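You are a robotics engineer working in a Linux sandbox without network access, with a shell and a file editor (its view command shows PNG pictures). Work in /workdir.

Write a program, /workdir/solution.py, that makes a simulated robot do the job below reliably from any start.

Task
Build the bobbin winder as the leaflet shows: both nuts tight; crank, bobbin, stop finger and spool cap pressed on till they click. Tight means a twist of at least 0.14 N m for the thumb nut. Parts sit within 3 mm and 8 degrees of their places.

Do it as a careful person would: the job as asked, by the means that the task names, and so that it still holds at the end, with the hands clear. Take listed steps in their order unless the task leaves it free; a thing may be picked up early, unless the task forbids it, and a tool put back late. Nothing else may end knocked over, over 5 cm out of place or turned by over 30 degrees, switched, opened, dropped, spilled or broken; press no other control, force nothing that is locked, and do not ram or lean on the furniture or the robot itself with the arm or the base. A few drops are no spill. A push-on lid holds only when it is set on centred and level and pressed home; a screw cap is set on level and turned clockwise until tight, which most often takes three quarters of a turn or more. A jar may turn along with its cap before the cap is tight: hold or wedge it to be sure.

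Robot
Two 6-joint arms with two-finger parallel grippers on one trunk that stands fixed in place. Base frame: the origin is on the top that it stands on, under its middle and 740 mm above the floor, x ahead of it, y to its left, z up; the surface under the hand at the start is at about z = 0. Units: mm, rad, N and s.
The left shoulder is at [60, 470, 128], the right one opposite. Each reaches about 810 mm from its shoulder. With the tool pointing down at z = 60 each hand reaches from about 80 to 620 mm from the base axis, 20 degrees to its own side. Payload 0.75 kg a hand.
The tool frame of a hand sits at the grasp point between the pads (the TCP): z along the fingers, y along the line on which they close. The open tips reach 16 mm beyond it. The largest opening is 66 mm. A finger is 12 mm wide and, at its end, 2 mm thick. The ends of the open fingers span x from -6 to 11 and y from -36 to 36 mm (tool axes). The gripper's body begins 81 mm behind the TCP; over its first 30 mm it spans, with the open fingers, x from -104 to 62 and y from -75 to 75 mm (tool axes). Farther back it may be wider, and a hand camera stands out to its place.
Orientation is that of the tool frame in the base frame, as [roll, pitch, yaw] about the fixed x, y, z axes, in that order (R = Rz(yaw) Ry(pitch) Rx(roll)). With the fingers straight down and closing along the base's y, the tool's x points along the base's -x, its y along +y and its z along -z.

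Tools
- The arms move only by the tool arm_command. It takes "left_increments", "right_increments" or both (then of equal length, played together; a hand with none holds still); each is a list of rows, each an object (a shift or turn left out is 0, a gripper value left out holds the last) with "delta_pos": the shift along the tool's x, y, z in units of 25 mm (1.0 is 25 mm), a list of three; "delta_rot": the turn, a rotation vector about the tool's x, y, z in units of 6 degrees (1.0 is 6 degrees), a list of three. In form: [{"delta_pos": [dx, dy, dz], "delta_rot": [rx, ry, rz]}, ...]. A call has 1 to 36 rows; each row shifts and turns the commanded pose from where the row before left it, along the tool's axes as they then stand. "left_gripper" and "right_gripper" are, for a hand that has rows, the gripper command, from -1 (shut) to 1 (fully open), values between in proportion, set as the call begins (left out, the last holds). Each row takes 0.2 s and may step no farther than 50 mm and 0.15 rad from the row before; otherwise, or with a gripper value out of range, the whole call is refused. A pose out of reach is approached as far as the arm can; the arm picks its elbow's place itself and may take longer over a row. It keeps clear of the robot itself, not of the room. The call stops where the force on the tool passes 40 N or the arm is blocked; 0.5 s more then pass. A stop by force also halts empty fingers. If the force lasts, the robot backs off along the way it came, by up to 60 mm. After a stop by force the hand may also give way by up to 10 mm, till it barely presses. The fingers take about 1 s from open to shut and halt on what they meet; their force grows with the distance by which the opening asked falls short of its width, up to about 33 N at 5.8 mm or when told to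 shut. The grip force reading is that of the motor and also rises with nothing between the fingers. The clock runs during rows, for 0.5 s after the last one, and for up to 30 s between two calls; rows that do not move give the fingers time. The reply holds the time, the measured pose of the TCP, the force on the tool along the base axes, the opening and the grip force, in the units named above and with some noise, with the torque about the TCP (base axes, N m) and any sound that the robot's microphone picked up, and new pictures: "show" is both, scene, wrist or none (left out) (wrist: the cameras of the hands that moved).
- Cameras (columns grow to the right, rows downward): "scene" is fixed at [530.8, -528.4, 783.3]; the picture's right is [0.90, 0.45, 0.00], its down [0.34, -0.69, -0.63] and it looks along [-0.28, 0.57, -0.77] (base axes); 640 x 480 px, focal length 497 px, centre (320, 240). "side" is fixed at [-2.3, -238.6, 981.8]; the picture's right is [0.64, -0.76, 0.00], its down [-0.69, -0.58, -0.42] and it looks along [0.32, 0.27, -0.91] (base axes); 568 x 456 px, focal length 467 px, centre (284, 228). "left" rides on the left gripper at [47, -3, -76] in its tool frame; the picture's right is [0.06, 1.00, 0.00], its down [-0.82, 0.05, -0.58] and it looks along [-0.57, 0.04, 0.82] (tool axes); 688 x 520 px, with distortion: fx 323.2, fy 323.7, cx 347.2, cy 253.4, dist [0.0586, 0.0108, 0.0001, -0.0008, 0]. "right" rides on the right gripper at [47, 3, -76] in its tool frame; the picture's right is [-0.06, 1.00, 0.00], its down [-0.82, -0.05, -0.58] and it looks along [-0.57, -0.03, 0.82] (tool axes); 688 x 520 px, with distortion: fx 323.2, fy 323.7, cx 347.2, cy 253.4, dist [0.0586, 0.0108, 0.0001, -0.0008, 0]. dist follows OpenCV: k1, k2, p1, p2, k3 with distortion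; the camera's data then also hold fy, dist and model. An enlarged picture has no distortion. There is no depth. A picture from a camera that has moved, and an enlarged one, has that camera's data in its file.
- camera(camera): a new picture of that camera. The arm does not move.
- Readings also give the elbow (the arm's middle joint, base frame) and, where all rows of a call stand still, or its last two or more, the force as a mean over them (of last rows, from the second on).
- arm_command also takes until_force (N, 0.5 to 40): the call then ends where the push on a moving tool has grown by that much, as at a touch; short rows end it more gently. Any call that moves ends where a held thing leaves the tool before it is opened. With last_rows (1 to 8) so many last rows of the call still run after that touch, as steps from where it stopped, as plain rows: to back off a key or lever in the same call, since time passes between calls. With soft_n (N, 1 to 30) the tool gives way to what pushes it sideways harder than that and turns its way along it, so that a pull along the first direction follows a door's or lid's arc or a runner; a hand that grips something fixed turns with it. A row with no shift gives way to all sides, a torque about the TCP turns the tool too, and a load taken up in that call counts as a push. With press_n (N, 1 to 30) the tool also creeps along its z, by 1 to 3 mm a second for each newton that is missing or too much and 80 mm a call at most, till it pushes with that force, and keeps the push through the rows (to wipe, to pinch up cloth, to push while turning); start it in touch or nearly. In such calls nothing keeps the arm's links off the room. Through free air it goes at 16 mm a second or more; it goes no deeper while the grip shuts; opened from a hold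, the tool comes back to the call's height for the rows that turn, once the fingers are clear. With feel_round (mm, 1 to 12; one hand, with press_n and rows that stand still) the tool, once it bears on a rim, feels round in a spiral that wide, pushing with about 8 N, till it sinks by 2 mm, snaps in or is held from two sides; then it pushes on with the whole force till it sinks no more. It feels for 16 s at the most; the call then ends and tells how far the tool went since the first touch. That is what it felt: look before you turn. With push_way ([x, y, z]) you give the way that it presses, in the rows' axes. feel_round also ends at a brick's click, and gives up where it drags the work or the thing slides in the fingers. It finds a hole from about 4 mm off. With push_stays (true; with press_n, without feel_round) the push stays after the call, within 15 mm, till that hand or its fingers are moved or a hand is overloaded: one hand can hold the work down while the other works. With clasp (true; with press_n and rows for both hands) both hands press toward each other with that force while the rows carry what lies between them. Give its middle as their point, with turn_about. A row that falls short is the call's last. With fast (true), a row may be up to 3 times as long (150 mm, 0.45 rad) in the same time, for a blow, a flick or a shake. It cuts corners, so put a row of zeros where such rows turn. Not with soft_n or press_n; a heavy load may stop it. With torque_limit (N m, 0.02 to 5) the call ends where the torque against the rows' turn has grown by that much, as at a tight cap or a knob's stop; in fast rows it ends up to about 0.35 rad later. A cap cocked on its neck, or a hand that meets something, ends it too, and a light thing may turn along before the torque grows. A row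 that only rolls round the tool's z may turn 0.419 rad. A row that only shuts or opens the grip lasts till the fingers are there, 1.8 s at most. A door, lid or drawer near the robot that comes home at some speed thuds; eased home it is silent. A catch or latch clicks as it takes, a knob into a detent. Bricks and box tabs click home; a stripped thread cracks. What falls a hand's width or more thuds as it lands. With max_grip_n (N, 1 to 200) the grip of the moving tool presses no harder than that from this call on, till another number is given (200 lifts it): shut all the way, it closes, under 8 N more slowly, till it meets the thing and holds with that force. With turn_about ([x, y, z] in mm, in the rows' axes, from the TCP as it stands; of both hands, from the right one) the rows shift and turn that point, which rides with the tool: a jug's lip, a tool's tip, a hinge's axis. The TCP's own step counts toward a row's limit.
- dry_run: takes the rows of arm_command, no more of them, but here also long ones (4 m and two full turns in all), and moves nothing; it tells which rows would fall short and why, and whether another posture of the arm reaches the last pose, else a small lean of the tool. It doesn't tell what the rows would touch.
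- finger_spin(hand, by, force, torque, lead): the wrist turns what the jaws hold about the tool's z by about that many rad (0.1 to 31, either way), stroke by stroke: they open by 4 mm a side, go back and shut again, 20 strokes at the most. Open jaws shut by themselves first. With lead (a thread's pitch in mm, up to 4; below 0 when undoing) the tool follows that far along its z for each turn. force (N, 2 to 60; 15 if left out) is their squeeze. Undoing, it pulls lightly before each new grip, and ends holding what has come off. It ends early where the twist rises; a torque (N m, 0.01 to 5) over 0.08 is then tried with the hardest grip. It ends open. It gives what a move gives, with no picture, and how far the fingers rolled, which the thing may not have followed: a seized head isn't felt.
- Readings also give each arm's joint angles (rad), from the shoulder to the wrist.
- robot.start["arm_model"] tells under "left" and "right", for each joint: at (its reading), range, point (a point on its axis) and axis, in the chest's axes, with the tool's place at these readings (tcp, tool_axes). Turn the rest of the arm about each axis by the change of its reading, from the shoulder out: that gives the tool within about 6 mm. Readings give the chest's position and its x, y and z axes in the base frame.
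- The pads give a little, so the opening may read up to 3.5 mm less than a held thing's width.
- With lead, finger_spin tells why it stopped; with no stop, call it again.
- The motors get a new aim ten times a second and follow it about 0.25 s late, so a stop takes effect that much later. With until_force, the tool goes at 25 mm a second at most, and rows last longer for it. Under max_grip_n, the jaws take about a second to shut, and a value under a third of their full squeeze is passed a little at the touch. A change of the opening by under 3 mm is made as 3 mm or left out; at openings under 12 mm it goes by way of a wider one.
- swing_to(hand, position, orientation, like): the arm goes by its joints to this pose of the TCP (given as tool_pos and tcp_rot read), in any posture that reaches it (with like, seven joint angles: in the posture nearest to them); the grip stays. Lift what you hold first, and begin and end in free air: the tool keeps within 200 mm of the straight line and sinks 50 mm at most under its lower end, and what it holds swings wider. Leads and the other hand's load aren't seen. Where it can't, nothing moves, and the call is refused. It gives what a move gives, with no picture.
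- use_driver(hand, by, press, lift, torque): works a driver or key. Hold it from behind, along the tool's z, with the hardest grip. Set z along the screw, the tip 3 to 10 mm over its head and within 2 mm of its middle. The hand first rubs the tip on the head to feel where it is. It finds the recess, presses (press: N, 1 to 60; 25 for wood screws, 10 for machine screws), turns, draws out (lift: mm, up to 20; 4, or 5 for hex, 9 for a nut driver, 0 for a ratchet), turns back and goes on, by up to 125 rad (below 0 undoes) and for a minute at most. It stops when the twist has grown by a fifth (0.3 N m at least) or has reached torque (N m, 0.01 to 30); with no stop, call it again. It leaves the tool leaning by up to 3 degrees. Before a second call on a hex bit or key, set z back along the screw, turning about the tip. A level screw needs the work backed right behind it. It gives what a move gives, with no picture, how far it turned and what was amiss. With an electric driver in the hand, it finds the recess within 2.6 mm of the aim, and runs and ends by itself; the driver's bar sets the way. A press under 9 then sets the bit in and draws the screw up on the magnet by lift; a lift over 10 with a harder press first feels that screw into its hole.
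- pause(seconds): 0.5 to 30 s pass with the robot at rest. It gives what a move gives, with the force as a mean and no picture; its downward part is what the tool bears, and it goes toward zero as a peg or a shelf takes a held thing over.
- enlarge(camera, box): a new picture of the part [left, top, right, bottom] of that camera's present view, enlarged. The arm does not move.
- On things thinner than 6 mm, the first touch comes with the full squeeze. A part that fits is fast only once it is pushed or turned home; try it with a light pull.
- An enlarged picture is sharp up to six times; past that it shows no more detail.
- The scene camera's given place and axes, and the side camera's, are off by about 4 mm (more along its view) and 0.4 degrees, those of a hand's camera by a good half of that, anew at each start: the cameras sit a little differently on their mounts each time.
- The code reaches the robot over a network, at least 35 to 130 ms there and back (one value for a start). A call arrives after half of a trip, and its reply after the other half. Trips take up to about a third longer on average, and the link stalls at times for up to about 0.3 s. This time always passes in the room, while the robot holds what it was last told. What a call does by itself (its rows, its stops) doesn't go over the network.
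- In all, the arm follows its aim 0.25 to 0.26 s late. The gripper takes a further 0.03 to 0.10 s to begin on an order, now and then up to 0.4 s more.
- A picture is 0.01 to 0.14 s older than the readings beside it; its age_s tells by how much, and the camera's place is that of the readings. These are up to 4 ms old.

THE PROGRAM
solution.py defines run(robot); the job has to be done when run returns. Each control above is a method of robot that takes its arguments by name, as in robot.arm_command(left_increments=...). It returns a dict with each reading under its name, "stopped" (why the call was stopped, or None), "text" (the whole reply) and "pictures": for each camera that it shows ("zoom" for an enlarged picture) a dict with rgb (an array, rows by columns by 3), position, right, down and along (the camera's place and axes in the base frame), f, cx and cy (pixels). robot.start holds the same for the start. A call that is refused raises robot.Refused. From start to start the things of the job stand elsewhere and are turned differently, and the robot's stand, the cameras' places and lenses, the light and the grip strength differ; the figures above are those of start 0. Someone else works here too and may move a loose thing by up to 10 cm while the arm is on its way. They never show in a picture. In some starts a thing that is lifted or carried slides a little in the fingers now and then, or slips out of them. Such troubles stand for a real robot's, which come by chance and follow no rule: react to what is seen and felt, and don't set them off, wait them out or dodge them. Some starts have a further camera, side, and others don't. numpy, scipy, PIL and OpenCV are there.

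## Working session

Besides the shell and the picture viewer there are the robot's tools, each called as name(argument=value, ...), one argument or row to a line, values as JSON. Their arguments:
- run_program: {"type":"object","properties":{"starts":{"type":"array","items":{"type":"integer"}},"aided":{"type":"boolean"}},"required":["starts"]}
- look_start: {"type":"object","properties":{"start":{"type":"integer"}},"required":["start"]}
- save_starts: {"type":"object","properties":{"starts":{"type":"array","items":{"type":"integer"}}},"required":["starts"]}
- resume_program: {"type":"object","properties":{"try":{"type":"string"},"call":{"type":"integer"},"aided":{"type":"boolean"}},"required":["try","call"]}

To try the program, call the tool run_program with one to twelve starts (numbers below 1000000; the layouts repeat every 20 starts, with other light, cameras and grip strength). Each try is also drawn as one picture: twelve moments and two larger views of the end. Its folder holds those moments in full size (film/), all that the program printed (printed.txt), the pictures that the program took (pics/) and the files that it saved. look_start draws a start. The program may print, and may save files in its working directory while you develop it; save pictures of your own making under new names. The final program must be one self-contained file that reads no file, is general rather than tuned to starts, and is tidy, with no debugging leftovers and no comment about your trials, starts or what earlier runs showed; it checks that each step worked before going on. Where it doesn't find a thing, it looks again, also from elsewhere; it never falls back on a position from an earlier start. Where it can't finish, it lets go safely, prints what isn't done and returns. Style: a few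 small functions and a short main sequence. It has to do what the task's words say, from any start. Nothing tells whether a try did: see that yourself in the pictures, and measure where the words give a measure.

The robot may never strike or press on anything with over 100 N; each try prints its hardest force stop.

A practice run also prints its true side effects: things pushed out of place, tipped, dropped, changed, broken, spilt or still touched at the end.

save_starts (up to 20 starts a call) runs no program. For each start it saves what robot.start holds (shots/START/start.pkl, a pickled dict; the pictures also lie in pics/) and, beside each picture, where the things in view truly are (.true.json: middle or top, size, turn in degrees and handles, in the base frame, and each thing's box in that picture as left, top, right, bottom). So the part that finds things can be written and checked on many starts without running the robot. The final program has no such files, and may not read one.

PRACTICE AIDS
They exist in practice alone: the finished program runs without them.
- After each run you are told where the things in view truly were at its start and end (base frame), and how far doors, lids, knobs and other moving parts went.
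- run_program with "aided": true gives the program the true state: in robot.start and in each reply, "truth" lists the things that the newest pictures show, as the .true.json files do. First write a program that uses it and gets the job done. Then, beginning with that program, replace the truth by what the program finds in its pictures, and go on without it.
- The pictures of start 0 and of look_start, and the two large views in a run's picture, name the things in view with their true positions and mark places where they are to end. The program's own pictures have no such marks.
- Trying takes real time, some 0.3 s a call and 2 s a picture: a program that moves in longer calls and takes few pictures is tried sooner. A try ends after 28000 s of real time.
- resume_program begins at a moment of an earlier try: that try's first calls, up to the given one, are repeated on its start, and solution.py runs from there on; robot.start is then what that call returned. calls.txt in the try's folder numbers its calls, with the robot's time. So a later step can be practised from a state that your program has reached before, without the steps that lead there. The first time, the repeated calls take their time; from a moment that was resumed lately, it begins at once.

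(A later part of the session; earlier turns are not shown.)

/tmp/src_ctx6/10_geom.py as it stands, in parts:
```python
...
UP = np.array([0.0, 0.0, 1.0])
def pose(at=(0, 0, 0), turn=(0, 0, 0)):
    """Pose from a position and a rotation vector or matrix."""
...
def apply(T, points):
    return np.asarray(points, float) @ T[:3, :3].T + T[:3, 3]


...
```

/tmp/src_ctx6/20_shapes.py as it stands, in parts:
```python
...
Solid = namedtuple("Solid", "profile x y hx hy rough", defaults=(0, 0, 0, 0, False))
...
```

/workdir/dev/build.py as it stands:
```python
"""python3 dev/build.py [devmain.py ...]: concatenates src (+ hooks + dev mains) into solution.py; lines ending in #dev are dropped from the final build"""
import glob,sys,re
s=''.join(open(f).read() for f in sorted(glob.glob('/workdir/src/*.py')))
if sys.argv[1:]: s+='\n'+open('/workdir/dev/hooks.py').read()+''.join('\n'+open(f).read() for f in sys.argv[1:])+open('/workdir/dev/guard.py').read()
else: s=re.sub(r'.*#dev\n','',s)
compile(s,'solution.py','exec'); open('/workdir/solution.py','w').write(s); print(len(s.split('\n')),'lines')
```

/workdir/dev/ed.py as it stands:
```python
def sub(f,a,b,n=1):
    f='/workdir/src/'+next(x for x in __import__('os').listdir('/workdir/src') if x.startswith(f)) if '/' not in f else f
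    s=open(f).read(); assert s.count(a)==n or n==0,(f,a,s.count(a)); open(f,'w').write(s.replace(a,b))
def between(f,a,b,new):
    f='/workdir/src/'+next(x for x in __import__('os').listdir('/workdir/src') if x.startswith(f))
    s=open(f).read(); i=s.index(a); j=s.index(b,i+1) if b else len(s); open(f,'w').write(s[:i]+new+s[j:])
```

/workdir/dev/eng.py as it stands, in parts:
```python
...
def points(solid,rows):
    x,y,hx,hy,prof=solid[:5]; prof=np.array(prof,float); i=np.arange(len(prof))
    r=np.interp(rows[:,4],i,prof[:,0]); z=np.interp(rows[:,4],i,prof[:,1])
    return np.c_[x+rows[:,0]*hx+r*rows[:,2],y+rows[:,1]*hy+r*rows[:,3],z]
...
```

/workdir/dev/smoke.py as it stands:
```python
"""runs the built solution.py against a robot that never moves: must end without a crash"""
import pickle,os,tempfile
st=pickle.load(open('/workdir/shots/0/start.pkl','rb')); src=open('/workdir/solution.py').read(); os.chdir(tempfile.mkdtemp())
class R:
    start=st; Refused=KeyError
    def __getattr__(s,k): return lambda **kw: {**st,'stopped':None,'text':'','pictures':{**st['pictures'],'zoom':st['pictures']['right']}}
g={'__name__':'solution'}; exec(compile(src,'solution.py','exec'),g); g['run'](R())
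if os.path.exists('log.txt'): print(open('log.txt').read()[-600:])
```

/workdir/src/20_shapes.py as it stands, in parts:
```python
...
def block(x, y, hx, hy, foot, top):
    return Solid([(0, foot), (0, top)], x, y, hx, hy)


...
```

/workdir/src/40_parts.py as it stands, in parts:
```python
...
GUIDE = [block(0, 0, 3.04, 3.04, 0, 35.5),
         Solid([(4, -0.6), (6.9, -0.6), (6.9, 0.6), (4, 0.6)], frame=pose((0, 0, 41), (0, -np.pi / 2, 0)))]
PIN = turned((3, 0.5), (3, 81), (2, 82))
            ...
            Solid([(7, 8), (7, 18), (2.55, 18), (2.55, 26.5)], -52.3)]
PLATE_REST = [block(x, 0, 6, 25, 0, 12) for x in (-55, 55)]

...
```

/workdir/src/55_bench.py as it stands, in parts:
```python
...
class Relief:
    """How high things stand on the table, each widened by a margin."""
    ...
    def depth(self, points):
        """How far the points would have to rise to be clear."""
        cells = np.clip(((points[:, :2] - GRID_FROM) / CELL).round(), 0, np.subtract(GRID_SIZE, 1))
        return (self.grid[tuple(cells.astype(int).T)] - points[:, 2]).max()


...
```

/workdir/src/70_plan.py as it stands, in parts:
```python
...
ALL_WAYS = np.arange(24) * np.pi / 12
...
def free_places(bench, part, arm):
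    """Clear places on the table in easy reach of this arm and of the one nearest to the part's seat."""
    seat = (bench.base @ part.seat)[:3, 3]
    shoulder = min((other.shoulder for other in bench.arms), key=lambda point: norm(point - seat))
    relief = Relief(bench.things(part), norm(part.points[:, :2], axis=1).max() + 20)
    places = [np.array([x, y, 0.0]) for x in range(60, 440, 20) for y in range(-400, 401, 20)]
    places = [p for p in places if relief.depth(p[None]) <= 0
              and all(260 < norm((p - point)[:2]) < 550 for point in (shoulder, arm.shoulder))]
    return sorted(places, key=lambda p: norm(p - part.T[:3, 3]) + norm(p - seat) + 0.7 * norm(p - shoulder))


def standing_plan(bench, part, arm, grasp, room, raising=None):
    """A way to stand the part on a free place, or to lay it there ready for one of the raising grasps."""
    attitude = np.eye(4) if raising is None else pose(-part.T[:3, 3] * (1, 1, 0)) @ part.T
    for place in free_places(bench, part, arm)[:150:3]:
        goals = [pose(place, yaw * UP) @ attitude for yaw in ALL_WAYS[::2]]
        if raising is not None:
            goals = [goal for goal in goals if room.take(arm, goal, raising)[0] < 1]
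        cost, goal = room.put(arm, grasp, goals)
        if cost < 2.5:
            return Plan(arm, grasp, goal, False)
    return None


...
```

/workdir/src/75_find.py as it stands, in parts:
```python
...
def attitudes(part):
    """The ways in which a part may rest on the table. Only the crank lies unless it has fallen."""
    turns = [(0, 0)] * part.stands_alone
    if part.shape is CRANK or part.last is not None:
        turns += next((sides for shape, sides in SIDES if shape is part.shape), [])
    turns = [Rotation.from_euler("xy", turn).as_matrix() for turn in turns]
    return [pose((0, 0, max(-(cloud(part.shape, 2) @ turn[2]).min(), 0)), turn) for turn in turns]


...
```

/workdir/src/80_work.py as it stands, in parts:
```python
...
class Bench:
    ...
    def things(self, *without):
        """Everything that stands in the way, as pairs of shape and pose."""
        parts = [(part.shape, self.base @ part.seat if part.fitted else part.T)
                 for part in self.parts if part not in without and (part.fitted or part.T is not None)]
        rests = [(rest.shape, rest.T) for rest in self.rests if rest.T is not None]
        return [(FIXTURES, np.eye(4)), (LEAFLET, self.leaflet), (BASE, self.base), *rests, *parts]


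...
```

```bash
cd /workdir; cat src/80_work.py; cat dev/hooks.py dev/guard.py dev/m_drop.py
```

```text
# ------------------------------------------------------------------ measuring closely


class Bench:
    """The robot, and what is known of the things on the table."""

    def __init__(self, robot):
        self.robot, self.arms = robot, [Arm(robot, side) for side in ("right", "left")]
        self.parts, self.base, self.leaflet = kit(), None, None
        plate, guide, pin, felt = (self.parts[k] for k in (4, 10, 11, 12))
        self.rests = [Rest("bridge rest", PLATE_REST, (plate, 0, 12)),
                      Rest("pin rest", PIN_REST, (pin, 52.3, 8), (guide, 0, 8), (felt, -52.3, 18))]

    def things(self, *without):
        """Everything that stands in the way, as pairs of shape and pose."""
        parts = [(part.shape, self.base @ part.seat if part.fitted else part.T)
                 for part in self.parts if part not in without and (part.fitted or part.T is not None)]
        rests = [(rest.shape, rest.T) for rest in self.rests if rest.T is not None]
        return [(FIXTURES, np.eye(4)), (LEAFLET, self.leaflet), (BASE, self.base), *rests, *parts]


def around(part, T, margin):
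    return np.vstack([apply(T, part.points) + (x, y, 0) for x in (-margin, margin) for y in (-margin, margin)])


def spun(part, T):
    """The poses that a part at T may take by rolling between the pads."""
    yaws = np.linspace(-0.6, 0.6, 31) if part.shape in (CRANK, STOP) else [0]
    return [nudged(T, np.r_[0, 0, 0, yaw * T[:3, 2]], apply(T, part.hold.point)) for yaw in yaws]


def sight_part(bench, arm, part):
    """Measures closely where a part lies under the hand."""
    view = arm.zoom(arm.look(), around(part, part.T, 12))
    others = [thing for thing in bench.things(part)[3:] if norm(thing[1][:2, 3] - part.T[:2, 3]) < 70]

    def edges(view, T):
        return view.edges(part.shape, T, 0.5, others)

    is_round = not part.yaws and not part.lying
    turns = [0] if is_round else np.linspace(-3, 3, 7) / norm(part.points, axis=1).max()
    guesses = [nudged(part.T, np.r_[0, 0, z, 0, 0, turn]) for z in (-3, 0, 3) for turn in turns]
    T, score = best_match([view], edges, guesses, 12)
    free = leeway(2, 3 if part.lying else (0.5, 0.5, 3 * bool(part.yaws)))
    fit = fit_edges([view], edges, T, free, (1, 0.5, 0.25, 0.12))
    log('  seen', bench.robot.n, gap(fit.T, part.T) * DEG, 'score %.2f share %.2f' % (score, fit.share)); save(f'{bench.robot.n:04d}_seen', view, [edges(view, fit.T)[::2]]); rec('seen', part.name, view, fit.T)  #dev
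    if score + fit.share < 0.88:
        part.lose(part.T[:3, 3])
        raise Trouble(f"the {part.name} is not where it was")
    part.T = fit.T


def sight_held(arm, part, wide):
    """Measures the part's pose in the hand afresh: it may have slid or swung between the pads."""
    T, axes, pinch = arm.hand @ part.held, arm.hand[:3, :3], apply(arm.hand, TIP - (0, 0, 5))
    view = arm.zoom(wide, around(part, T, 2 + 5 * bool(part.yaws)))

    def edges(view, T):
        return view.edges(part.shape, T, 0.4)

    T = best_match([view], edges, spun(part, T), 1.5 * (part.shape in (CRANK, STOP)), 0.5)[0]
    swings = [nudged(T, np.r_[x * axes[:, 0], turn * axes[:, 1]], pinch)
              for x in (-3, 0, 3) for turn in np.linspace(-0.24, 0.24, 9)]
    free = np.kron(np.eye(2), axes) @ leeway((1, 0.5, 0.7), 1.5 if part.yaws else (0.5, 1.5, 0))
    kept, slid = (fit_edges([view], edges, guess, free, (1, 0.5, 0.25, 0.12), pinch)
                  for guess in (T, best_match([view], edges, swings, 7, 0.6, axes.T[1:])[0]))
    fit = slid if slid.share > kept.share + 0.03 else kept
    log('  held', arm.robot.n, gap(inv(arm.hand) @ fit.T, part.held) * DEG, 'tilt %.1f share %.2f %.2f' % (tilt_of(fit.T) * 57.3, kept.share, slid.share), 'pinch', apply(inv(arm.hand) @ fit.T, part.hold.point)); save(f'{arm.robot.n:04d}_held', view, [edges(view, fit.T)[::2]]); rec('held', part.name, view, fit.T, hand=arm.hand, guess=T)  #dev
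    part.held = inv(arm.hand) @ fit.T


def base_edges(bench, *hiding):
    """The edges of the base and what is fitted to it, as a function of view and pose."""
    shapes = [(BASE, np.eye(4))] + [(part.shape, part.seat) for part in bench.parts if part.fitted]

    def edges(view, T):
        placed = [(shape, T @ seat) for shape, seat in shapes]
        solid = [*hiding, (BASE[1:], placed[0][1])] + placed[1:]
        return np.vstack([view.edges(shape, at, 0.7, [s for s in solid if s[1] is not at])
                          for shape, at in placed])
    return edges


def sight_base(bench, arm, wide, spot, *hiding):
    """The base's pose as this hand's camera sees it round a spot in the base's frame."""
    spot, edges = apply(bench.base, spot), base_edges(bench, *hiding)
    box = np.array([(x, y, z) for x in (-32, 32) for y in (-32, 32) for z in (-25, 0)])
    view = arm.zoom(wide, spot + box)
    fit = fit_edges([view, wide], edges, bench.base, leeway(3, 0.5), (2, 1, 0.5, 0.25, 0.15), spot)
    if fit.share < 0.58:
        turns = [nudged(bench.base, np.r_[0, 0, 0, 0, 0, turn], spot) for turn in np.linspace(-0.1, 0.1, 9)]
        guess = best_match([wide], edges, turns, 16, 1)[0]
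        fit = max(fit, fit_edges([view, wide], edges, guess, leeway(3, 0.5), (1, 0.5, 0.25, 0.15), spot),
                  key=lambda fit: fit.share)
    log('  base', bench.robot.n, np.r_[apply(fit.T @ inv(bench.base), spot) - spot, gap(fit.T, bench.base)[3:]] * DEG, 'share %.2f' % fit.share); save(f'{bench.robot.n:04d}_base', view, [edges(view, fit.T)[::2]])  #dev
    if fit.share < 0.45:
        arm.rise(100, 20)
        found = first_sight(arm, edges, 0.56)[1].T
        bench.base = upright(*found[:2, 3], 0, yaw_of(found))
        raise Trouble("the base is not where it was")
    shift = spot - apply(fit.T @ inv(bench.base), spot)
    bench.base = nudged(bench.base, np.r_[-shift[:2], 0, 0, 0, wrap(yaw_of(fit.T) - yaw_of(bench.base))], spot)
    return fit.T, view


def sight_mate(bench, part, base, view, *hiding):
    """How far the tip of a loose shaft or pin that the part goes on stands off its place."""
    below = [other for other in bench.parts if other.fitted and norm((other.seat - part.seat)[:2, 3]) < 1]
    mate = max(below, key=lambda other: other.top, default=None)
    if mate is None:
        return np.eye(4)
    T = base @ mate.seat

    def edges(view, at):
        rows = view.edges(mate.shape, at, 0.2, hiding)
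        return rows[rows[:, 2] > T[2, 3] + mate.points[:, 2].max() - 10]

    guess = best_match([view], edges, [T], 4 if mate.shape is PIN else 1, 0.25)[0]
    fit = fit_edges([view], edges, guess, leeway((1, 1, 0.1)), (0.5, 0.25, 0.12))
    log('  mate', mate.name, gap(fit.T, T)[:3], 'share %.2f' % fit.share); save(f'{bench.robot.n:04d}_mate', view, [edges(view, fit.T)[::2]])  #dev
    return fit.T @ inv(T) if fit.share > 0.5 else np.eye(4)


def sight_seated(bench, arm, part):
    """Looks at a part that was let go on its mate. Gives its seat and its step from there."""
    wide = arm.look()
    base = sight_base(bench, arm, wide, part.seat[:3, 3], (part.shape, bench.base @ part.seat))[0]
    seat = base @ part.seat
    view = arm.zoom(wide, np.vstack([around(part, lifted(seat, z), 4 + 3 * bool(part.yaws)) for z in (0, min(part.lead, 25))]))
    others = [(BASE[1:], base)] + [(other.shape, base @ other.seat) for other in bench.parts if other.fitted]

    def edges(view, T):
        return view.edges(part.shape, T, 0.4, others)

    guesses = [lifted(T, z) for T in spun(part, seat) for z in np.arange(-1, part.lead + 2, 0.7)]
    guess, score = best_match([view], edges, guesses, 0.8)
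    free = leeway((0.5, 0.5, 2), (1, 1, 4 * bool(part.yaws)))
    fit = fit_edges([view], edges, guess, free, (1, 0.5, 0.25, 0.12))
    log('  inspect', bench.robot.n, gap(fit.T, seat) * DEG, 'score %.2f share %.2f' % (score, fit.share)); save(f'{bench.robot.n:04d}_insp', view, [edges(view, fit.T)[::2]]); part.shape is NUT or rec('insp', part.name, view, fit.T, seat=seat)  #dev
    return seat, gap(fit.T, seat) if score + fit.share > 0.92 else None

# ------------------------------------------------------------------ taking and putting


def pick(bench, part, plan):
    """Takes a part up."""
    arm, width = plan.arm, part.hold.width
    make_way(bench, arm)
    arm.grip(opening(width))
    tips = apply(part.T @ plan.grasp, TIP)[2]
    rise = max(apply(part.T, part.points)[:, 2].max() - tips + 12, 30)
    travel(arm, lifted(part.T @ plan.grasp, rise), bench.things())
    sight_part(bench, arm, part)
    T = part.T @ plan.grasp
    arm.go(lifted(T, rise - 6), lifted(T, 14), pace=8)
    arm.hover(T, TIP, 6, 0.9)
    arm.sink(T[2, 3], firmest=3)
    arm.rest()
    if norm(arm.tips - apply(T, TIP)) > 6:
        raise Trouble(f"the fingers did not get to the {part.name}")
    arm.grip(0, part.force)
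    log('  grasp', gap(arm.hand, T) * DEG, 'width', arm.width)  #dev
    if not holding(arm, part):
        raise Trouble(f"the fingers missed the {part.name}")
    held = inv(arm.hand) @ part.T
    part.held, part.rest = pose((0, -apply(held @ plan.grasp, TIP)[1], 0)) @ held, None
    arm.rise(22, 5)


def holding(arm, part):
    return -4 < arm.width - part.hold.width < 1.5


def in_hand(part):
    return part.held is not None and not part.free and holding(part.arm, part)


def set_down(bench, part, plan):
    """Puts the held part on the free place that the plan names."""
    arm, width = plan.arm, part.hold.width
    travel(arm, lifted(plan.goal @ inv(part.held), 25), bench.things(part), apply(part.held, part.points))
    sight_held(arm, part, arm.look())
    T = plan.goal @ inv(part.held)
    arm.hover(T, TIP, 6, 2)
    arm.sink(T[2, 3] - 5, firmest=3.5)
    log('  set down', gap(arm.hand @ part.held, plan.goal) * DEG, arm.force)  #dev
    placed = pose(gap(arm.hand @ part.held, plan.goal)[:3] * (1, 1, 0)) @ plan.goal
    arm.rest()
    arm.grip(opening(width))
    part.T, part.held, part.moves = placed, None, part.moves + 1


def line_up(bench, part, plan):
    """Carries the part to where the camera sees both it and its seat, then over the seat. Gives
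    the hand's pose with the part seated."""
    arm, things, load = plan.arm, bench.things(part), apply(part.held, part.points)
    T = lifted(bench.base @ plan.goal @ inv(part.held), part.lead + 12)
    aside = min(norm(part.points[:, :2], axis=1).max(), 27) + 8
    beside = pose(-aside * unit(T[:3, 0] * (1, 1, 0))) @ T
    points = apply(beside, np.vstack([load, hand_cloud(arm.width)]))
    beside = within_reach(arm, lifted(beside, max(Relief(things, 6).depth(points) + 8, 0)))
    travel(arm, beside, things, load)
    wide = arm.look()
    sight_held(arm, part, wide)
    hiding = part.shape, arm.hand @ part.held
    base, view = sight_base(bench, arm, wide, (*part.seat[:2, 3], part.entry), hiding)
    seated = sight_mate(bench, part, base, view, hiding) @ base @ plan.goal @ inv(part.held)
    arm.go(lifted(seated, max(beside[2, 3] - seated[2, 3], part.lead + 14)), pace=8)
    return seated


def engage(arm, part, seated, feel):
    """Starts the part on its mate, if asked feeling for it, and tells whether it went on."""
    entry, foot = lifted(seated, part.lead), part.held[:3, 3]
    def st(tag): log('  ', tag, arm.robot.n, np.r_[apply(arm.hand, foot) - apply(entry, foot), gap(arm.hand, entry)[3:]] * DEG, 'F', arm.force, 'w', arm.width)  #dev
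    engage.st = st  #dev
    arm.hover(entry, foot, 5, 0.45)
    went = arm.sink(entry[2, 3] - 4.5, 1.8)
    st('engage %s' % went)  #dev
    if feel and not went:
        arm.send([arm.aim], may_stop=True, press_n=5, feel_round=3, push_way=(-arm.hand[2, :3]).tolist())
        went = arm.hand[2, 3] < entry[2, 3] - 2.7
        st('felt %s' % went)  #dev
    return went


def slide_down(arm, part, seated):
    """Takes the started part down its mate, and tells whether it kept on it."""
    if part.shape is NUT:
        arm.rest()
        arm.roll(WIND - arm.wrist, 0.2, torque_limit=0.05)
    else:
        arm.go(lifted(seated, -1), pace=4, free=False)
        engage.st('down lead %.1f' % part.lead)  #dev
    return norm(gap(arm.hand @ part.held, seated @ part.held)[:2]) < 4


def put_on(bench, part, plan):
    """Gets the held part onto its mate, down as far as it goes, and lets it go."""
    arm = plan.arm
    arm.clicked = False
    for attempt in range(6):
        seated = line_up(bench, part, plan)
        if engage(arm, part, seated, attempt >= 2) and slide_down(arm, part, seated):
            break
        arm.rise(max(seated[2, 3] + part.lead - arm.hand[2, 3], 0) + 14, 4)
        arm.sync()
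    else:
        raise Trouble(f"the {part.name} would not go on")
    arm.rest()
    arm.grip(part.width + 6 if part.shape is NUT else opening(part.width))
    part.free = True

# ------------------------------------------------------------------ making fast


def straddle(arm, T, point):
    """Brings the hand down, turned as it is, till one of its points is at the origin of T."""
    goal = pose(T[:3, 3] - apply(arm.hand, point)) @ arm.hand
    arm.go(lifted(goal, max(arm.hand[2, 3] - goal[2, 3], 14)), lifted(goal, 14), pace=8)
    arm.hover(goal, point, 5, 0.7)
    arm.sink(goal[2, 3], firmest=3)


def grip_nut(arm, part, T, offset, force):
    """Takes hold of the nut at T, with its axis so far off the middle of the pads."""
    level = hand_at((0, 0, 0), yaw_of(arm.hand) + np.pi)
    arm.go(pose(arm.hand[:3, 3], level[:3, :3]))
    straddle(arm, lifted(T, 5.7), TIP - (offset, 0, 0))
    arm.grip(0, force)
    if not holding(arm, part):
        raise Trouble("the fingers missed the nut")
    arm.rest()


def tighten(arm):
    """Turns slowly on till the pads slip, and gives the twist that it reached."""
    twists = []
    for _ in range(6):
        arm.roll(0.07, 0.025)
        twists.append(arm.twist)
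    log('   tighten', arm.robot.n, twists, arm.width)  #dev
    arm.roll(-0.015)
    return sorted(twists)[-2]


def back_off(arm, part, width):
    """Lets go of a part on its mate and rises to where the camera sees it."""
    if abs(arm.width - part.width) < 3:
        arm.grip(width)
    arm.rise(part.top + 27 - arm.tips[2])
    if arm.width < part.width:
        arm.grip(width)


def screw_down(bench, arm, part):
    """Runs a nut down by strokes of the wrist and tightens it. Tells whether it is on its stud."""
    stopped, proofs = False, 0
    for _ in range(24):
        back_off(arm, part, part.width + 6)
        arm.roll((0 if stopped else -WIND) - arm.wrist)
        arm.sync()
        seat, step = sight_seated(bench, arm, part)
        if step is None or proofs >= 2 and step[2] < 3:
            return step is not None
        low, T = step[2] < 2.7, lifted(seat, max(step[2] - 1, 0))
        if stopped and low:
            grip_nut(arm, part, T, 0, 200)
            twist = tighten(arm)
            proofs, stopped = proofs + sum(twist > level for level in TIGHT), twist > 0.13
        else:
            grip_nut(arm, part, T, 1.7, 15)
            stopped = arm.roll(WIND - arm.wrist, 0.2, torque_limit=0.05 if low else 0.1) and step[2] < 3.4
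            log('   stroke', arm.robot.n, apply(arm.hand, (1.0, 0, 16.2)) - T[:3, 3], 'q6 %.2f' % arm.wrist, arm.force, arm.twist, arm.width, stopped)  #dev
    raise Failure(f"the {part.name} did not get tight")


def turn_back(arm, part, T, angle):
    """Turns a part that sits askew on its mate."""
    straddle(arm, lifted(T, part.pinch - 3), TIP)
    arm.grip(0, 15)
    arm.go(nudged(arm.hand, np.r_[0, 0, 0, -angle * UP], T[:3, 3]), free=False)
    log('   turned back', arm.robot.n, angle * 57.3, arm.width, arm.twist)  #dev
    arm.rest()


def push_home(arm, part, T):
    """Presses the part at T down with the tips of the half shut fingers."""
    width, top = part.face
    arm.grip(width)
    straddle(arm, lifted(T, top), TIP + (np.clip(-30 * arm.hand[2, 0], -4, 4), 0, 0))
    arm.press(36 if part.clicks else 12)
    arm.rest()


def press_down(bench, arm, part):
    """Sees a part home on its mate. Tells whether it is on there at all."""
    for _ in range(7):
        back_off(arm, part, opening(part.width))
        arm.sync()
        seat, step = sight_seated(bench, arm, part)
        if step is None:
            return False
        T = lifted(seat, max(step[2], 0))
        if part.shape in (CRANK, STOP) and abs(step[5]) > (0.12 if arm.clicked else 0.07):
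            turn_back(arm, part, T, step[5])
        elif step[2] > 2.2 or part.clicks and not arm.clicked:
            push_home(arm, part, T)
        else:
            return True
    raise Failure(f"the {part.name} did not go home")

# ------------------------------------------------------------------ the job


def fetch(bench, part):
    """Takes the part to its mate, or to a place from which it can be taken there."""
    find(bench, part)
    plan = choose_plan(bench, part)
    log('PLAN', part.name, plan.arm.side, bench.robot.n, 'seated' if plan.seated else plan.goal[:3, 3], 'yaw %.0f %.0f lean %.0f' % ((yaw_of(part.T @ plan.grasp) * 57.3 + 180) % 360, (yaw_of(plan.goal @ plan.grasp) * 57.3 + 180) % 360, 180 - tilt_of(plan.grasp) * 57.3))  #dev
    part.plan, part.arm, part.free = plan, plan.arm, False
    pick(bench, part, plan)
    (put_on if plan.seated else set_down)(bench, part, plan)


def put_away(bench, part):
    """Stands a part that the hand still holds on the table."""
    part.arm.rise(25, 4)
    part.arm.sync()
    plan = standing_plan(bench, part, part.arm, inv(part.held), Room(bench, part))
    if plan is None:
        raise Failure(f"there is no place to put the {part.name} down")
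    set_down(bench, part, plan)


def follow_up(bench, part):
    """Sees to a part that the hand has let go, missed or lost."""
    arm, tips = part.arm, part.arm.tips
    arm.rest()
    if part.held is not None and norm((bench.base @ part.seat @ inv(part.held) @ pose(TIP))[:2, 3] - tips[:2]) < 40:
        part.fitted = (screw_down if part.shape is NUT else press_down)(bench, arm, part)
    if not part.fitted:
        arm.grip(max(arm.width, opening(part.width)))
        arm.rise(40)
        if part.held is not None:
            part.lose(tips)
    part.arm = part.held = None


def build_in(bench, part):
    """Brings a part to its place and makes it fast there, starting anew after any trouble."""
    for _ in range(24):
        try:
            if part.arm is None:
                fetch(bench, part)
            elif not in_hand(part):
                follow_up(bench, part)
            elif part.plan.seated and not part.stands_alone and part.setbacks < 4:
                put_on(bench, part, part.plan)
            else:
                put_away(bench, part)
        except Trouble as trouble:
            print(f"{part.name}: {trouble}")
            part.setbacks += 1
            log('TROUBLE', bench.robot.n, trouble, part.arm and (part.arm.tips, part.arm.width))  #dev
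        if part.fitted:
            return
    raise Failure(f"the {part.name} could not be fitted")


def withdraw(bench, arm):
    """Lets go of what the hand holds and takes it clear of the work."""
    for part in bench.parts:
        if part.arm is arm and in_hand(part):
            put_away(bench, part)
    if not arm.parked:
        arm.rest()
        arm.grip(min(arm.width + 10, 66))
        arm.rise(40)
        park(arm, UNKNOWN if bench.base is None else bench.things() + UNKNOWN)


def build(bench):
    if bench.base is not None: return [build_in(bench, part) or checkpoint(bench, str(k)) for k, part in enumerate(bench.parts) if not part.fitted]  #dev
    for arm in bench.arms:
        park(arm)
    bench.base, bench.leaflet = calibrate(bench.arms)
    survey(bench)
    checkpoint(bench, 'found')  #dev
    for part in bench.parts:
        build_in(bench, part)
        checkpoint(bench, str(bench.parts.index(part)))  #dev


def attempt(step, bench, *arguments):
    try:
        step(bench, *arguments)
    except (Trouble, Failure, bench.robot.Refused) as reason:
        print("Stopped:", reason)
        log('FAILED', bench.robot.n, reason)  #dev


def run(robot):
    robot = Counted(robot)  #dev
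    bench = Bench(robot)
    bench = resumed(robot) or bench  #dev
    attempt(build, bench)
    for arm in bench.arms:
        attempt(withdraw, bench, arm)
    left = [part.name for part in bench.parts if not part.fitted]
    print("Not fitted: " + ", ".join(left) if left else "The bobbin winder is built.")
    log('END', robot.clock)  #dev
# dev only: call counting, tracing, checkpoints
import pickle, time, os, sys
np.set_printoptions(precision=2, suppress=True, linewidth=220)
DEG=np.array([1,1,1,57.3,57.3,57.3])
class Counted:
    def __init__(s,robot,n=0): s.__dict__.update(r=robot,n=n,start=robot.start,Refused=robot.Refused,truth={},clock=0); s.keep(robot.start)
    def keep(s,out):
        for t in out.get('truth',[]): s.truth[t['name']]=t
        s.clock=out.get('clock',s.clock)
    def __getattr__(s,k):
        f=getattr(s.r,k)
        def g(**kw):
            s.n+=1; out=f(**kw); s.keep(out)
            if k=='dry_run': log('   dry',s.n,out['text'][:90]); return out
            with open('trace.txt','a') as tf: print(s.n,k,{a:(len(b) if a.endswith('ments') else b) for a,b in kw.items() if a not in('position','orientation','like','box')},*[x for h in('left','right') if h+'_increments' in kw or kw.get('hand')==h for x in(out[h+'_tool_pos'],out[h+'_joint angles'],out[h+'_ft_force'],out[h+'_ft_torque'],out[h+'_width'])],file=tf)
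            if out.get('stopped') or k in('finger_spin',) or 'hear' in out.get('text','') or 'sound' in out.get('text',''): log('   call',s.n,k,'|',' / '.join(l for l in out['text'].split('\n') if not l.startswith(('left_','right_','chest'))))
            return out
        return g
def log(*a):
    with open('log.txt','a') as f: print(*a,file=f)
def overlay(view,rowsets,scale=1,box=None,gamma=.8):
    im=(255*np.clip(view.rgb/190,0,1)**gamma).astype(np.uint8)[...,::-1].copy()
    im[view.blind,0]=np.minimum(im[view.blind,0].astype(int)+40,255)
    for rows,col in zip(rowsets,[(255,0,255),(0,255,255),(255,255,0),(0,0,255)]*9):
        for p in view.pixels(rows[:,:3]): cv2.circle(im,tuple((p*16).astype(int)),11,col,-1,cv2.LINE_AA,4)
    return im
def checkpoint(b,tag,**extra):
    b.extra=extra
    import types; m=sys.modules['devmod']=types.ModuleType('devmod')
    for k,v in list(globals().items()):
        if isinstance(v,type) and v.__module__ in(__name__,'devmod'): v.__module__='devmod'; setattr(m,k,v)
    r=b.robot
    for o in(b,*b.arms): o.robot=None
    for a in b.arms: a.reply={k:v for k,v in a.reply.items() if k!='pictures'}
    pickle.dump((b,r.n),open(f'cp_{tag}.pkl','wb')); log('CHECKPOINT',tag,r.n,'clock',r.clock,time.strftime('%X'),'cpu %.0f'%time.process_time())
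    for o in(b,*b.arms): o.robot=r
def restore(robot,path):
    class U(pickle.Unpickler):
        def find_class(s,m,n): return globals()[n] if m=='devmod' else super().find_class(m,n)
    b,n=U(open(path,'rb')).load(); r=robot; r.n=n
    for o in(b,*b.arms): o.robot=r
    for p,new in zip(b.parts,kit()): p.__dict__.update({k:v for k,v in new.__dict__.items() if k not in('T','fitted','moves','rest','last','arm','held','free','hold','setbacks','plan') or not hasattr(p,k)})
    for x,sh in zip(b.rests,(PLATE_REST,PIN_REST)): x.shape=sh
    for a in b.arms: a.spin=np.sign(a.axes[5]@a.tool[:3,2]); a.adrift=False
    return b
def save(name,view,rowsets): cv2.imwrite(f'{name}.jpg',overlay(view,rowsets))
def rec(tag,name,view,T,**k):
    d=dict(view.__dict__); d['rgb']=cv2.imencode('.png',np.clip(d['rgb']*.8,0,255).astype(np.uint8))[1]; d['blind']=np.packbits(d['blind']); d['grains']={}
    pickle.dump((tag,name,d,T,k),open('rec.pkl','ab'))
def truth_pose(t):
    c=np.array(t['centre']); T=upright(c[0],c[1],t['foot_top_z'][0],np.radians(t['yaw']))
    if t['name']=='stop finger': T=T@upright(0,8.5,0,-np.pi/2)
    if t['name']=='crank': T=upright(*c[:2],0,np.radians(t['yaw']))@(pose((-15.5,14.5,9),(np.pi/2,0,0)) if t['tilt']>45 else pose((-15.5,0,0)))
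    return T
JL=[]; SIGHTS=[]
VERBOSE=0
def resumed(robot):
    log('START',time.strftime('%X'))
    path=open('/workdir/dev/resume.txt').read().strip()
    return restore(robot,path) if path and robot.start['clock']>0 else None

_run=run
def run(robot):
    try: _run(robot)
    except Exception:
        import traceback; log('CRASH',traceback.format_exc())
# dev: lets parts fall on purpose, to practise the recovery
DROPS={3:.8,4:0,10:0,11:0,12:0,13:.8,9:1.2,7:1.3}
_pick=pick
def pick(bench,part,plan):
    _pick(bench,part,plan); k=bench.parts.index(part); arm=plan.arm
    if k in DROPS and plan.seated:
        tilt=DROPS.pop(k); place=free_places(bench,part,arm)
        place=min(place[::2],key=lambda p:norm(p-part.T[:3,3])+3*max(110-Relief.far(bench,p),0))
        T=pose(gap(pose(place),part.T)[:3]*(1,1,0))@arm.hand
        if tilt:
            ways=[nudged(lifted(T,25),np.r_[0,0,0,s*tilt*T[:3,i]],apply(T,TIP)) for i in(0,1) for s in(1,-1)]
            ways=[W for W in ways if arm.posture(W) is not None and Relief(bench.things(part),4).depth(apply(W,hand_cloud(40)))<-3]
            T=ways[0] if ways else T
        travel(arm,T,bench.things(part),apply(part.held,part.points))
        arm.grip(min(arm.width+14,66)); log('DROPPED',part.name,bench.robot.n,arm.tips); raise Trouble('dropped')
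def far(bench,p): return min(norm((apply(T,cloud(s,20))-p)[:,:2],axis=1).min() for s,T in bench.things()[1:])
Relief.far=staticmethod(far)
def build(bench):
    if bench.base is None:
        for arm in bench.arms: park(arm)
        bench.base, bench.leaflet = calibrate(bench.arms)
        survey(bench); checkpoint(bench,'found')
    for k in(3,4,7,9,10,11,12,13):
        part=bench.parts[k]
        try: build_in(bench,part)
        except Failure as e:
            log('FAILED',e); attempt(withdraw,bench,part.arm or bench.arms[0]); part.arm=part.held=None
            if part.T is None: part.fitted=True
        checkpoint(bench,str(k))
```

```bash
cd /workdir; cat > /tmp/e1.py <<'EOF'
exec(open('dev/ed.py').read())
sub('40','Solid([(4, -0.6), (6.9, -0.6), (6.9, 0.6), (4, 0.6)], frame','Solid([(4.2, -0.55), (6.4, -0.55), (6.4, 0.55), (4.2, 0.55)], frame')
sub('40','PLATE_REST = [block(x, 0, 6, 25, 0, 12) for x in (-55, 55)]','PLATE_REST = [block(-55, 0, 6, 25, 0, 12), block(55, 0, 6, 25, 0, 12), block(0, 0, 49, 6, 0, 4)]')
sub('75','turns = [(0, 0)] * part.stands_alone\n','turns = [(0, 0)]\n')
sub('70','relief = Relief(bench.things(part), norm(part.points[:, :2], axis=1).max() + 20)','relief = Relief(bench.things(part), min(norm(part.points[:, :2], axis=1).max(), 45) + 20)')
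sub('70','''        goals = [pose(place, yaw * UP) @ attitude for yaw in ALL_WAYS[::2]]
''','''        goals = [pose(place, yaw * UP) @ attitude for yaw in ALL_WAYS[::2]]
        goals = [goal for goal in goals if room.reliefs[2].depth(apply(goal, part.points)) < 1]
''')
EOF
python3 /tmp/e1.py; python3 dev/build.py dev/m_none.py; export OMP_NUM_THREADS=1; python3 -W ignore dev/smoke.py; cat dev/fake.py | head -80; cat dev/t_find.py
```

```text
1880 lines
Stopped: the base was not found
Not fitted: drive wheel, idler hub, rubber tyre, spindle, bridge plate, thumb nut, thumb nut, bobbin, crank, stop finger, thread guide, spool pin, felt pad, thread spool, spool cap
START 11:21:06
FAILED 24 the base was not found
END 0.0

"""Smoke test: runs solution.py's code on a kinematic stand-in with the pictures' results made up."""
exec(open('dev/lib.py').read())
exec(open('dev/hooks.py').read().split('def log')[0])
import builtins
def checkpoint(*a,**k): pass
class Fake:
    Refused=KeyError
    def __init__(s,b): s.start=pickle.load(open('shots/0/start.pkl','rb')); s.b=b; s.T={a.side:inv(a.root)@a.chain(a.read)[0] for a in b.arms}; s.w=dict(left=66,right=66); s.q={a.side:a.read for a in b.arms}; s.n=0; s.clock=0; s.text=''
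    def out(s,stopped=None):
        s.n+=1; o=dict(stopped=stopped,text=s.text,pictures=dict(s.start['pictures'])); s.text=''
        for a in s.b.arms:
            T=s.T[a.side]; s.q[a.side]=a.solve(a.root@T,s.q[a.side])
            o.update({a.side+k:v for k,v in{'_width':s.w[a.side],'_ft_force':[0,0,0],'_ft_torque':[0,0,.3],'_tcp_rot':Rotation.from_matrix(T[:3,:3]).as_euler('xyz'),'_tool_pos':T[:3,3],'_joint angles':np.insert(s.q[a.side],2,0)}.items()})
        return o
    def arm_command(s,**k):
        for a in s.b.arms:
            for r in k.get(a.side+'_increments',[]):
                s.T[a.side]=s.T[a.side]@pose(np.array(r.get('delta_pos',(0,0,0)))*25,np.array(r['delta_rot'])*np.radians(6)); s.q[a.side]=a.solve(a.root@s.T[a.side],s.q[a.side]); s.clock+=.2
            if a.side+'_gripper' in k:
                s.w[a.side]=(k[a.side+'_gripper']+1)*33
                if s.w[a.side]<1: s.w[a.side]=next((p.hold.width-1 for p in s.b.parts if p.arm is a),0)
        s.clock+=.5
        return s.out('torque' if 'torque_limit' in k else None)
    def dry_run(s,**k): return dict(text='')
    def swing_to(s,hand,position,orientation,like): s.T[hand]=pose(position,Rotation.from_euler('xyz',orientation).as_matrix()); return s.out()
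Arm.lag=lambda s,q,way: np.zeros(6)
Arm.look=lambda s: s.rest()
_press=Arm.press
def press(s,f): s.clicked=True
Arm.press=press
def sight_part(*a): pass
def sight_held(*a): pass
def sight_base(b,*a): return b.base,None
def sight_mate(*a): return np.eye(4)
def sight_seated(b,arm,p): return b.base@p.seat,np.zeros(6)
def log(*a):
    if a[0] in('TROUBLE',) or a[0]=='PLAN' and (not isinstance(a[4],str) or not a[5].endswith(('lean 0','lean -0'))): print('   ',*a)
exec('def truth_pose'+open('dev/hooks.py').read().split('def truth_pose')[1].split('JL=')[0])
LAY=pickle.load(open('dev/layouts.pkl','rb'))
def layout(k):
    b=load_cp('runs/030_start3%d/cp_cal.pkl'%(k%10)); b.robot=Fake(b); b.base,b.leaflet=LAY[k]; tr=list(TRUTH[k])
    for p in b.parts:
        t=next(t for t in tr if t['name']==p.name); tr.remove(t); p.T=truth_pose(t); p.arm=p.held=p.last=None
    g,pin=b.parts[10],b.parts[11]; d=pin.T[:3,3]-g.T[:3,3]; g.T=upright(*g.T[:3,3],np.arctan2(d[1],d[0]))
    b.rests[0].T=b.parts[4].T@pose((0,0,-12)); b.rests[1].T=g.T@pose((0,0,-8))
    for a in b.arms: a.robot=b.robot; a.aim=a.read
    return b
if __name__=='__main__':
  for k in map(int,sys.argv[1:]):
    b=layout(k); t=time.time(); print('layout',k,b.base[:2,3])
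    try:
        for p in b.parts: build_in(b,p)
    except Failure as e: print('FAIL',e)
    try: [withdraw(b,a) for a in b.arms]
    except Trouble as e: print('WITHDRAW',e)
    print('  calls',b.robot.n,'clock %.0f'%b.robot.clock,'cpu %.0f'%(time.time()-t),flush=True)
exec(open('dev/t_leaf.py').read().split('if __name')[0])
LOG=[]
def log(*a): LOG.append(' '.join(map(str,a)))
for d in sys.argv[1:]:
    b=load_cp(d+'/cp_cal.pkl'); s=int(d.split('start')[1]); tr=TRUTH[s%20]; t0=time.time(); V=calviews(d)
    b.leaflet=b.base@find_leaflet(V[:7])[0]; del V
    n=0; views=0; LOG.clear(); t0=time.time()
    class A:
        side='x'
        def look(s): return group[0]
        def zoom(s,v,p):
            global n; n+=1; p=p.reshape(-1,4,3).mean(1)
            ok=[z for z in group[1:] if z.sees(p,0).mean()>.9*v.sees(p,0).mean()]
            return max(ok+[v],key=lambda z:z.f[0])
    group=[]
    import itertools
    for tag,name,v,T,k in itertools.chain(recs(d+'/rec.pkl'),[('survey',0,0,0,0)]):
        if tag=='survey':
            if group: search(b,A()); views+=1
            group=[]
        if not suspects(b): break
        group.append(v)
    err={}
    for p in b.parts:
        if p.T is not None:
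            c=apply(p.T,p.points); c=(c.min(0)+c.max(0))/2; err[p.name]=round(min(norm(np.subtract(t['centre'][:2],c[:2])) for t in tr if t['name']==p.name))
    print(s,'views',views,'zooms',n,'%.0fs'%(time.time()-t0),'missing',{x.thing.name for x in suspects(b)},'far',{k:v for k,v in err.items() if v>7},'weak',[l.split('[')[0][8:] for l in LOG if float(l.split('[')[0].split()[-1])<.57],flush=True)
    pickle.dump([p.T for p in b.parts],open(d+'/found.pkl','wb'))
```

```bash
cd /workdir; export OMP_NUM_THREADS=1; (timeout 500 python3 -W ignore dev/fake.py 0 8 10 > /tmp/f1.txt 2>&1 &) ; timeout 500 python3 -W ignore dev/fake.py 11 13 17; sleep 5; cat /tmp/f1.txt
```

```text
layout 11 [218.02  31.01]
    PLAN crank right 255 [ 320. -140.    0.] yaw 319 90 lean 43
    PLAN spool cap left 431 seated yaw 280 300 lean 17
  calls 467 clock 585 cpu 17
layout 13 [217.71 -18.98]
    PLAN crank right 256 [ 300. -220.    0.] yaw 288 240 lean 43
    PLAN spool cap right 433 seated yaw 52 75 lean 9
  calls 471 clock 604 cpu 18
layout 17 [220.    80.95]
    PLAN thumb nut right 168 [120.  60.   0.] yaw 53 90 lean -0
    PLAN crank left 276 [420. 120.   9.] yaw 42 222 lean 90
    PLAN crank right 297 [100. -60.   0.] yaw 42 0 lean 43
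    PLAN crank right 320 seated yaw 90 90 lean 9
    PLAN stop finger left 351 seated yaw 29 0 lean 17
    PLAN spool cap right 473 [120.  60.   0.] yaw 47 90 lean -0
  calls 534 clock 678 cpu 24
layout 0 [220.24 -17.32]
    PLAN crank right 256 [ 160. -220.    0.] yaw 276 210 lean 43
    PLAN spool cap right 433 seated yaw 95 75 lean 9
  calls 471 clock 608 cpu 17
layout 8 [124.99 -66.84]
    PLAN thumb nut right 172 [ 180. -220.    0.] yaw 21 75 lean 9
    PLAN crank right 280 [ 260. -300.    9.] yaw 75 45 lean 90
    PLAN crank right 303 [ 240. -280.    0.] yaw 45 180 lean 43
  calls 513 clock 650 cpu 18
layout 10 [270.05  31.39]
    PLAN thumb nut right 168 [180.  60.   0.] yaw 41 90 lean -0
    PLAN crank right 276 [ 340. -300.    0.] yaw 87 180 lean 43
    PLAN spool cap left 452 seated yaw 305 300 lean 17
  calls 488 clock 613 cpu 20
```

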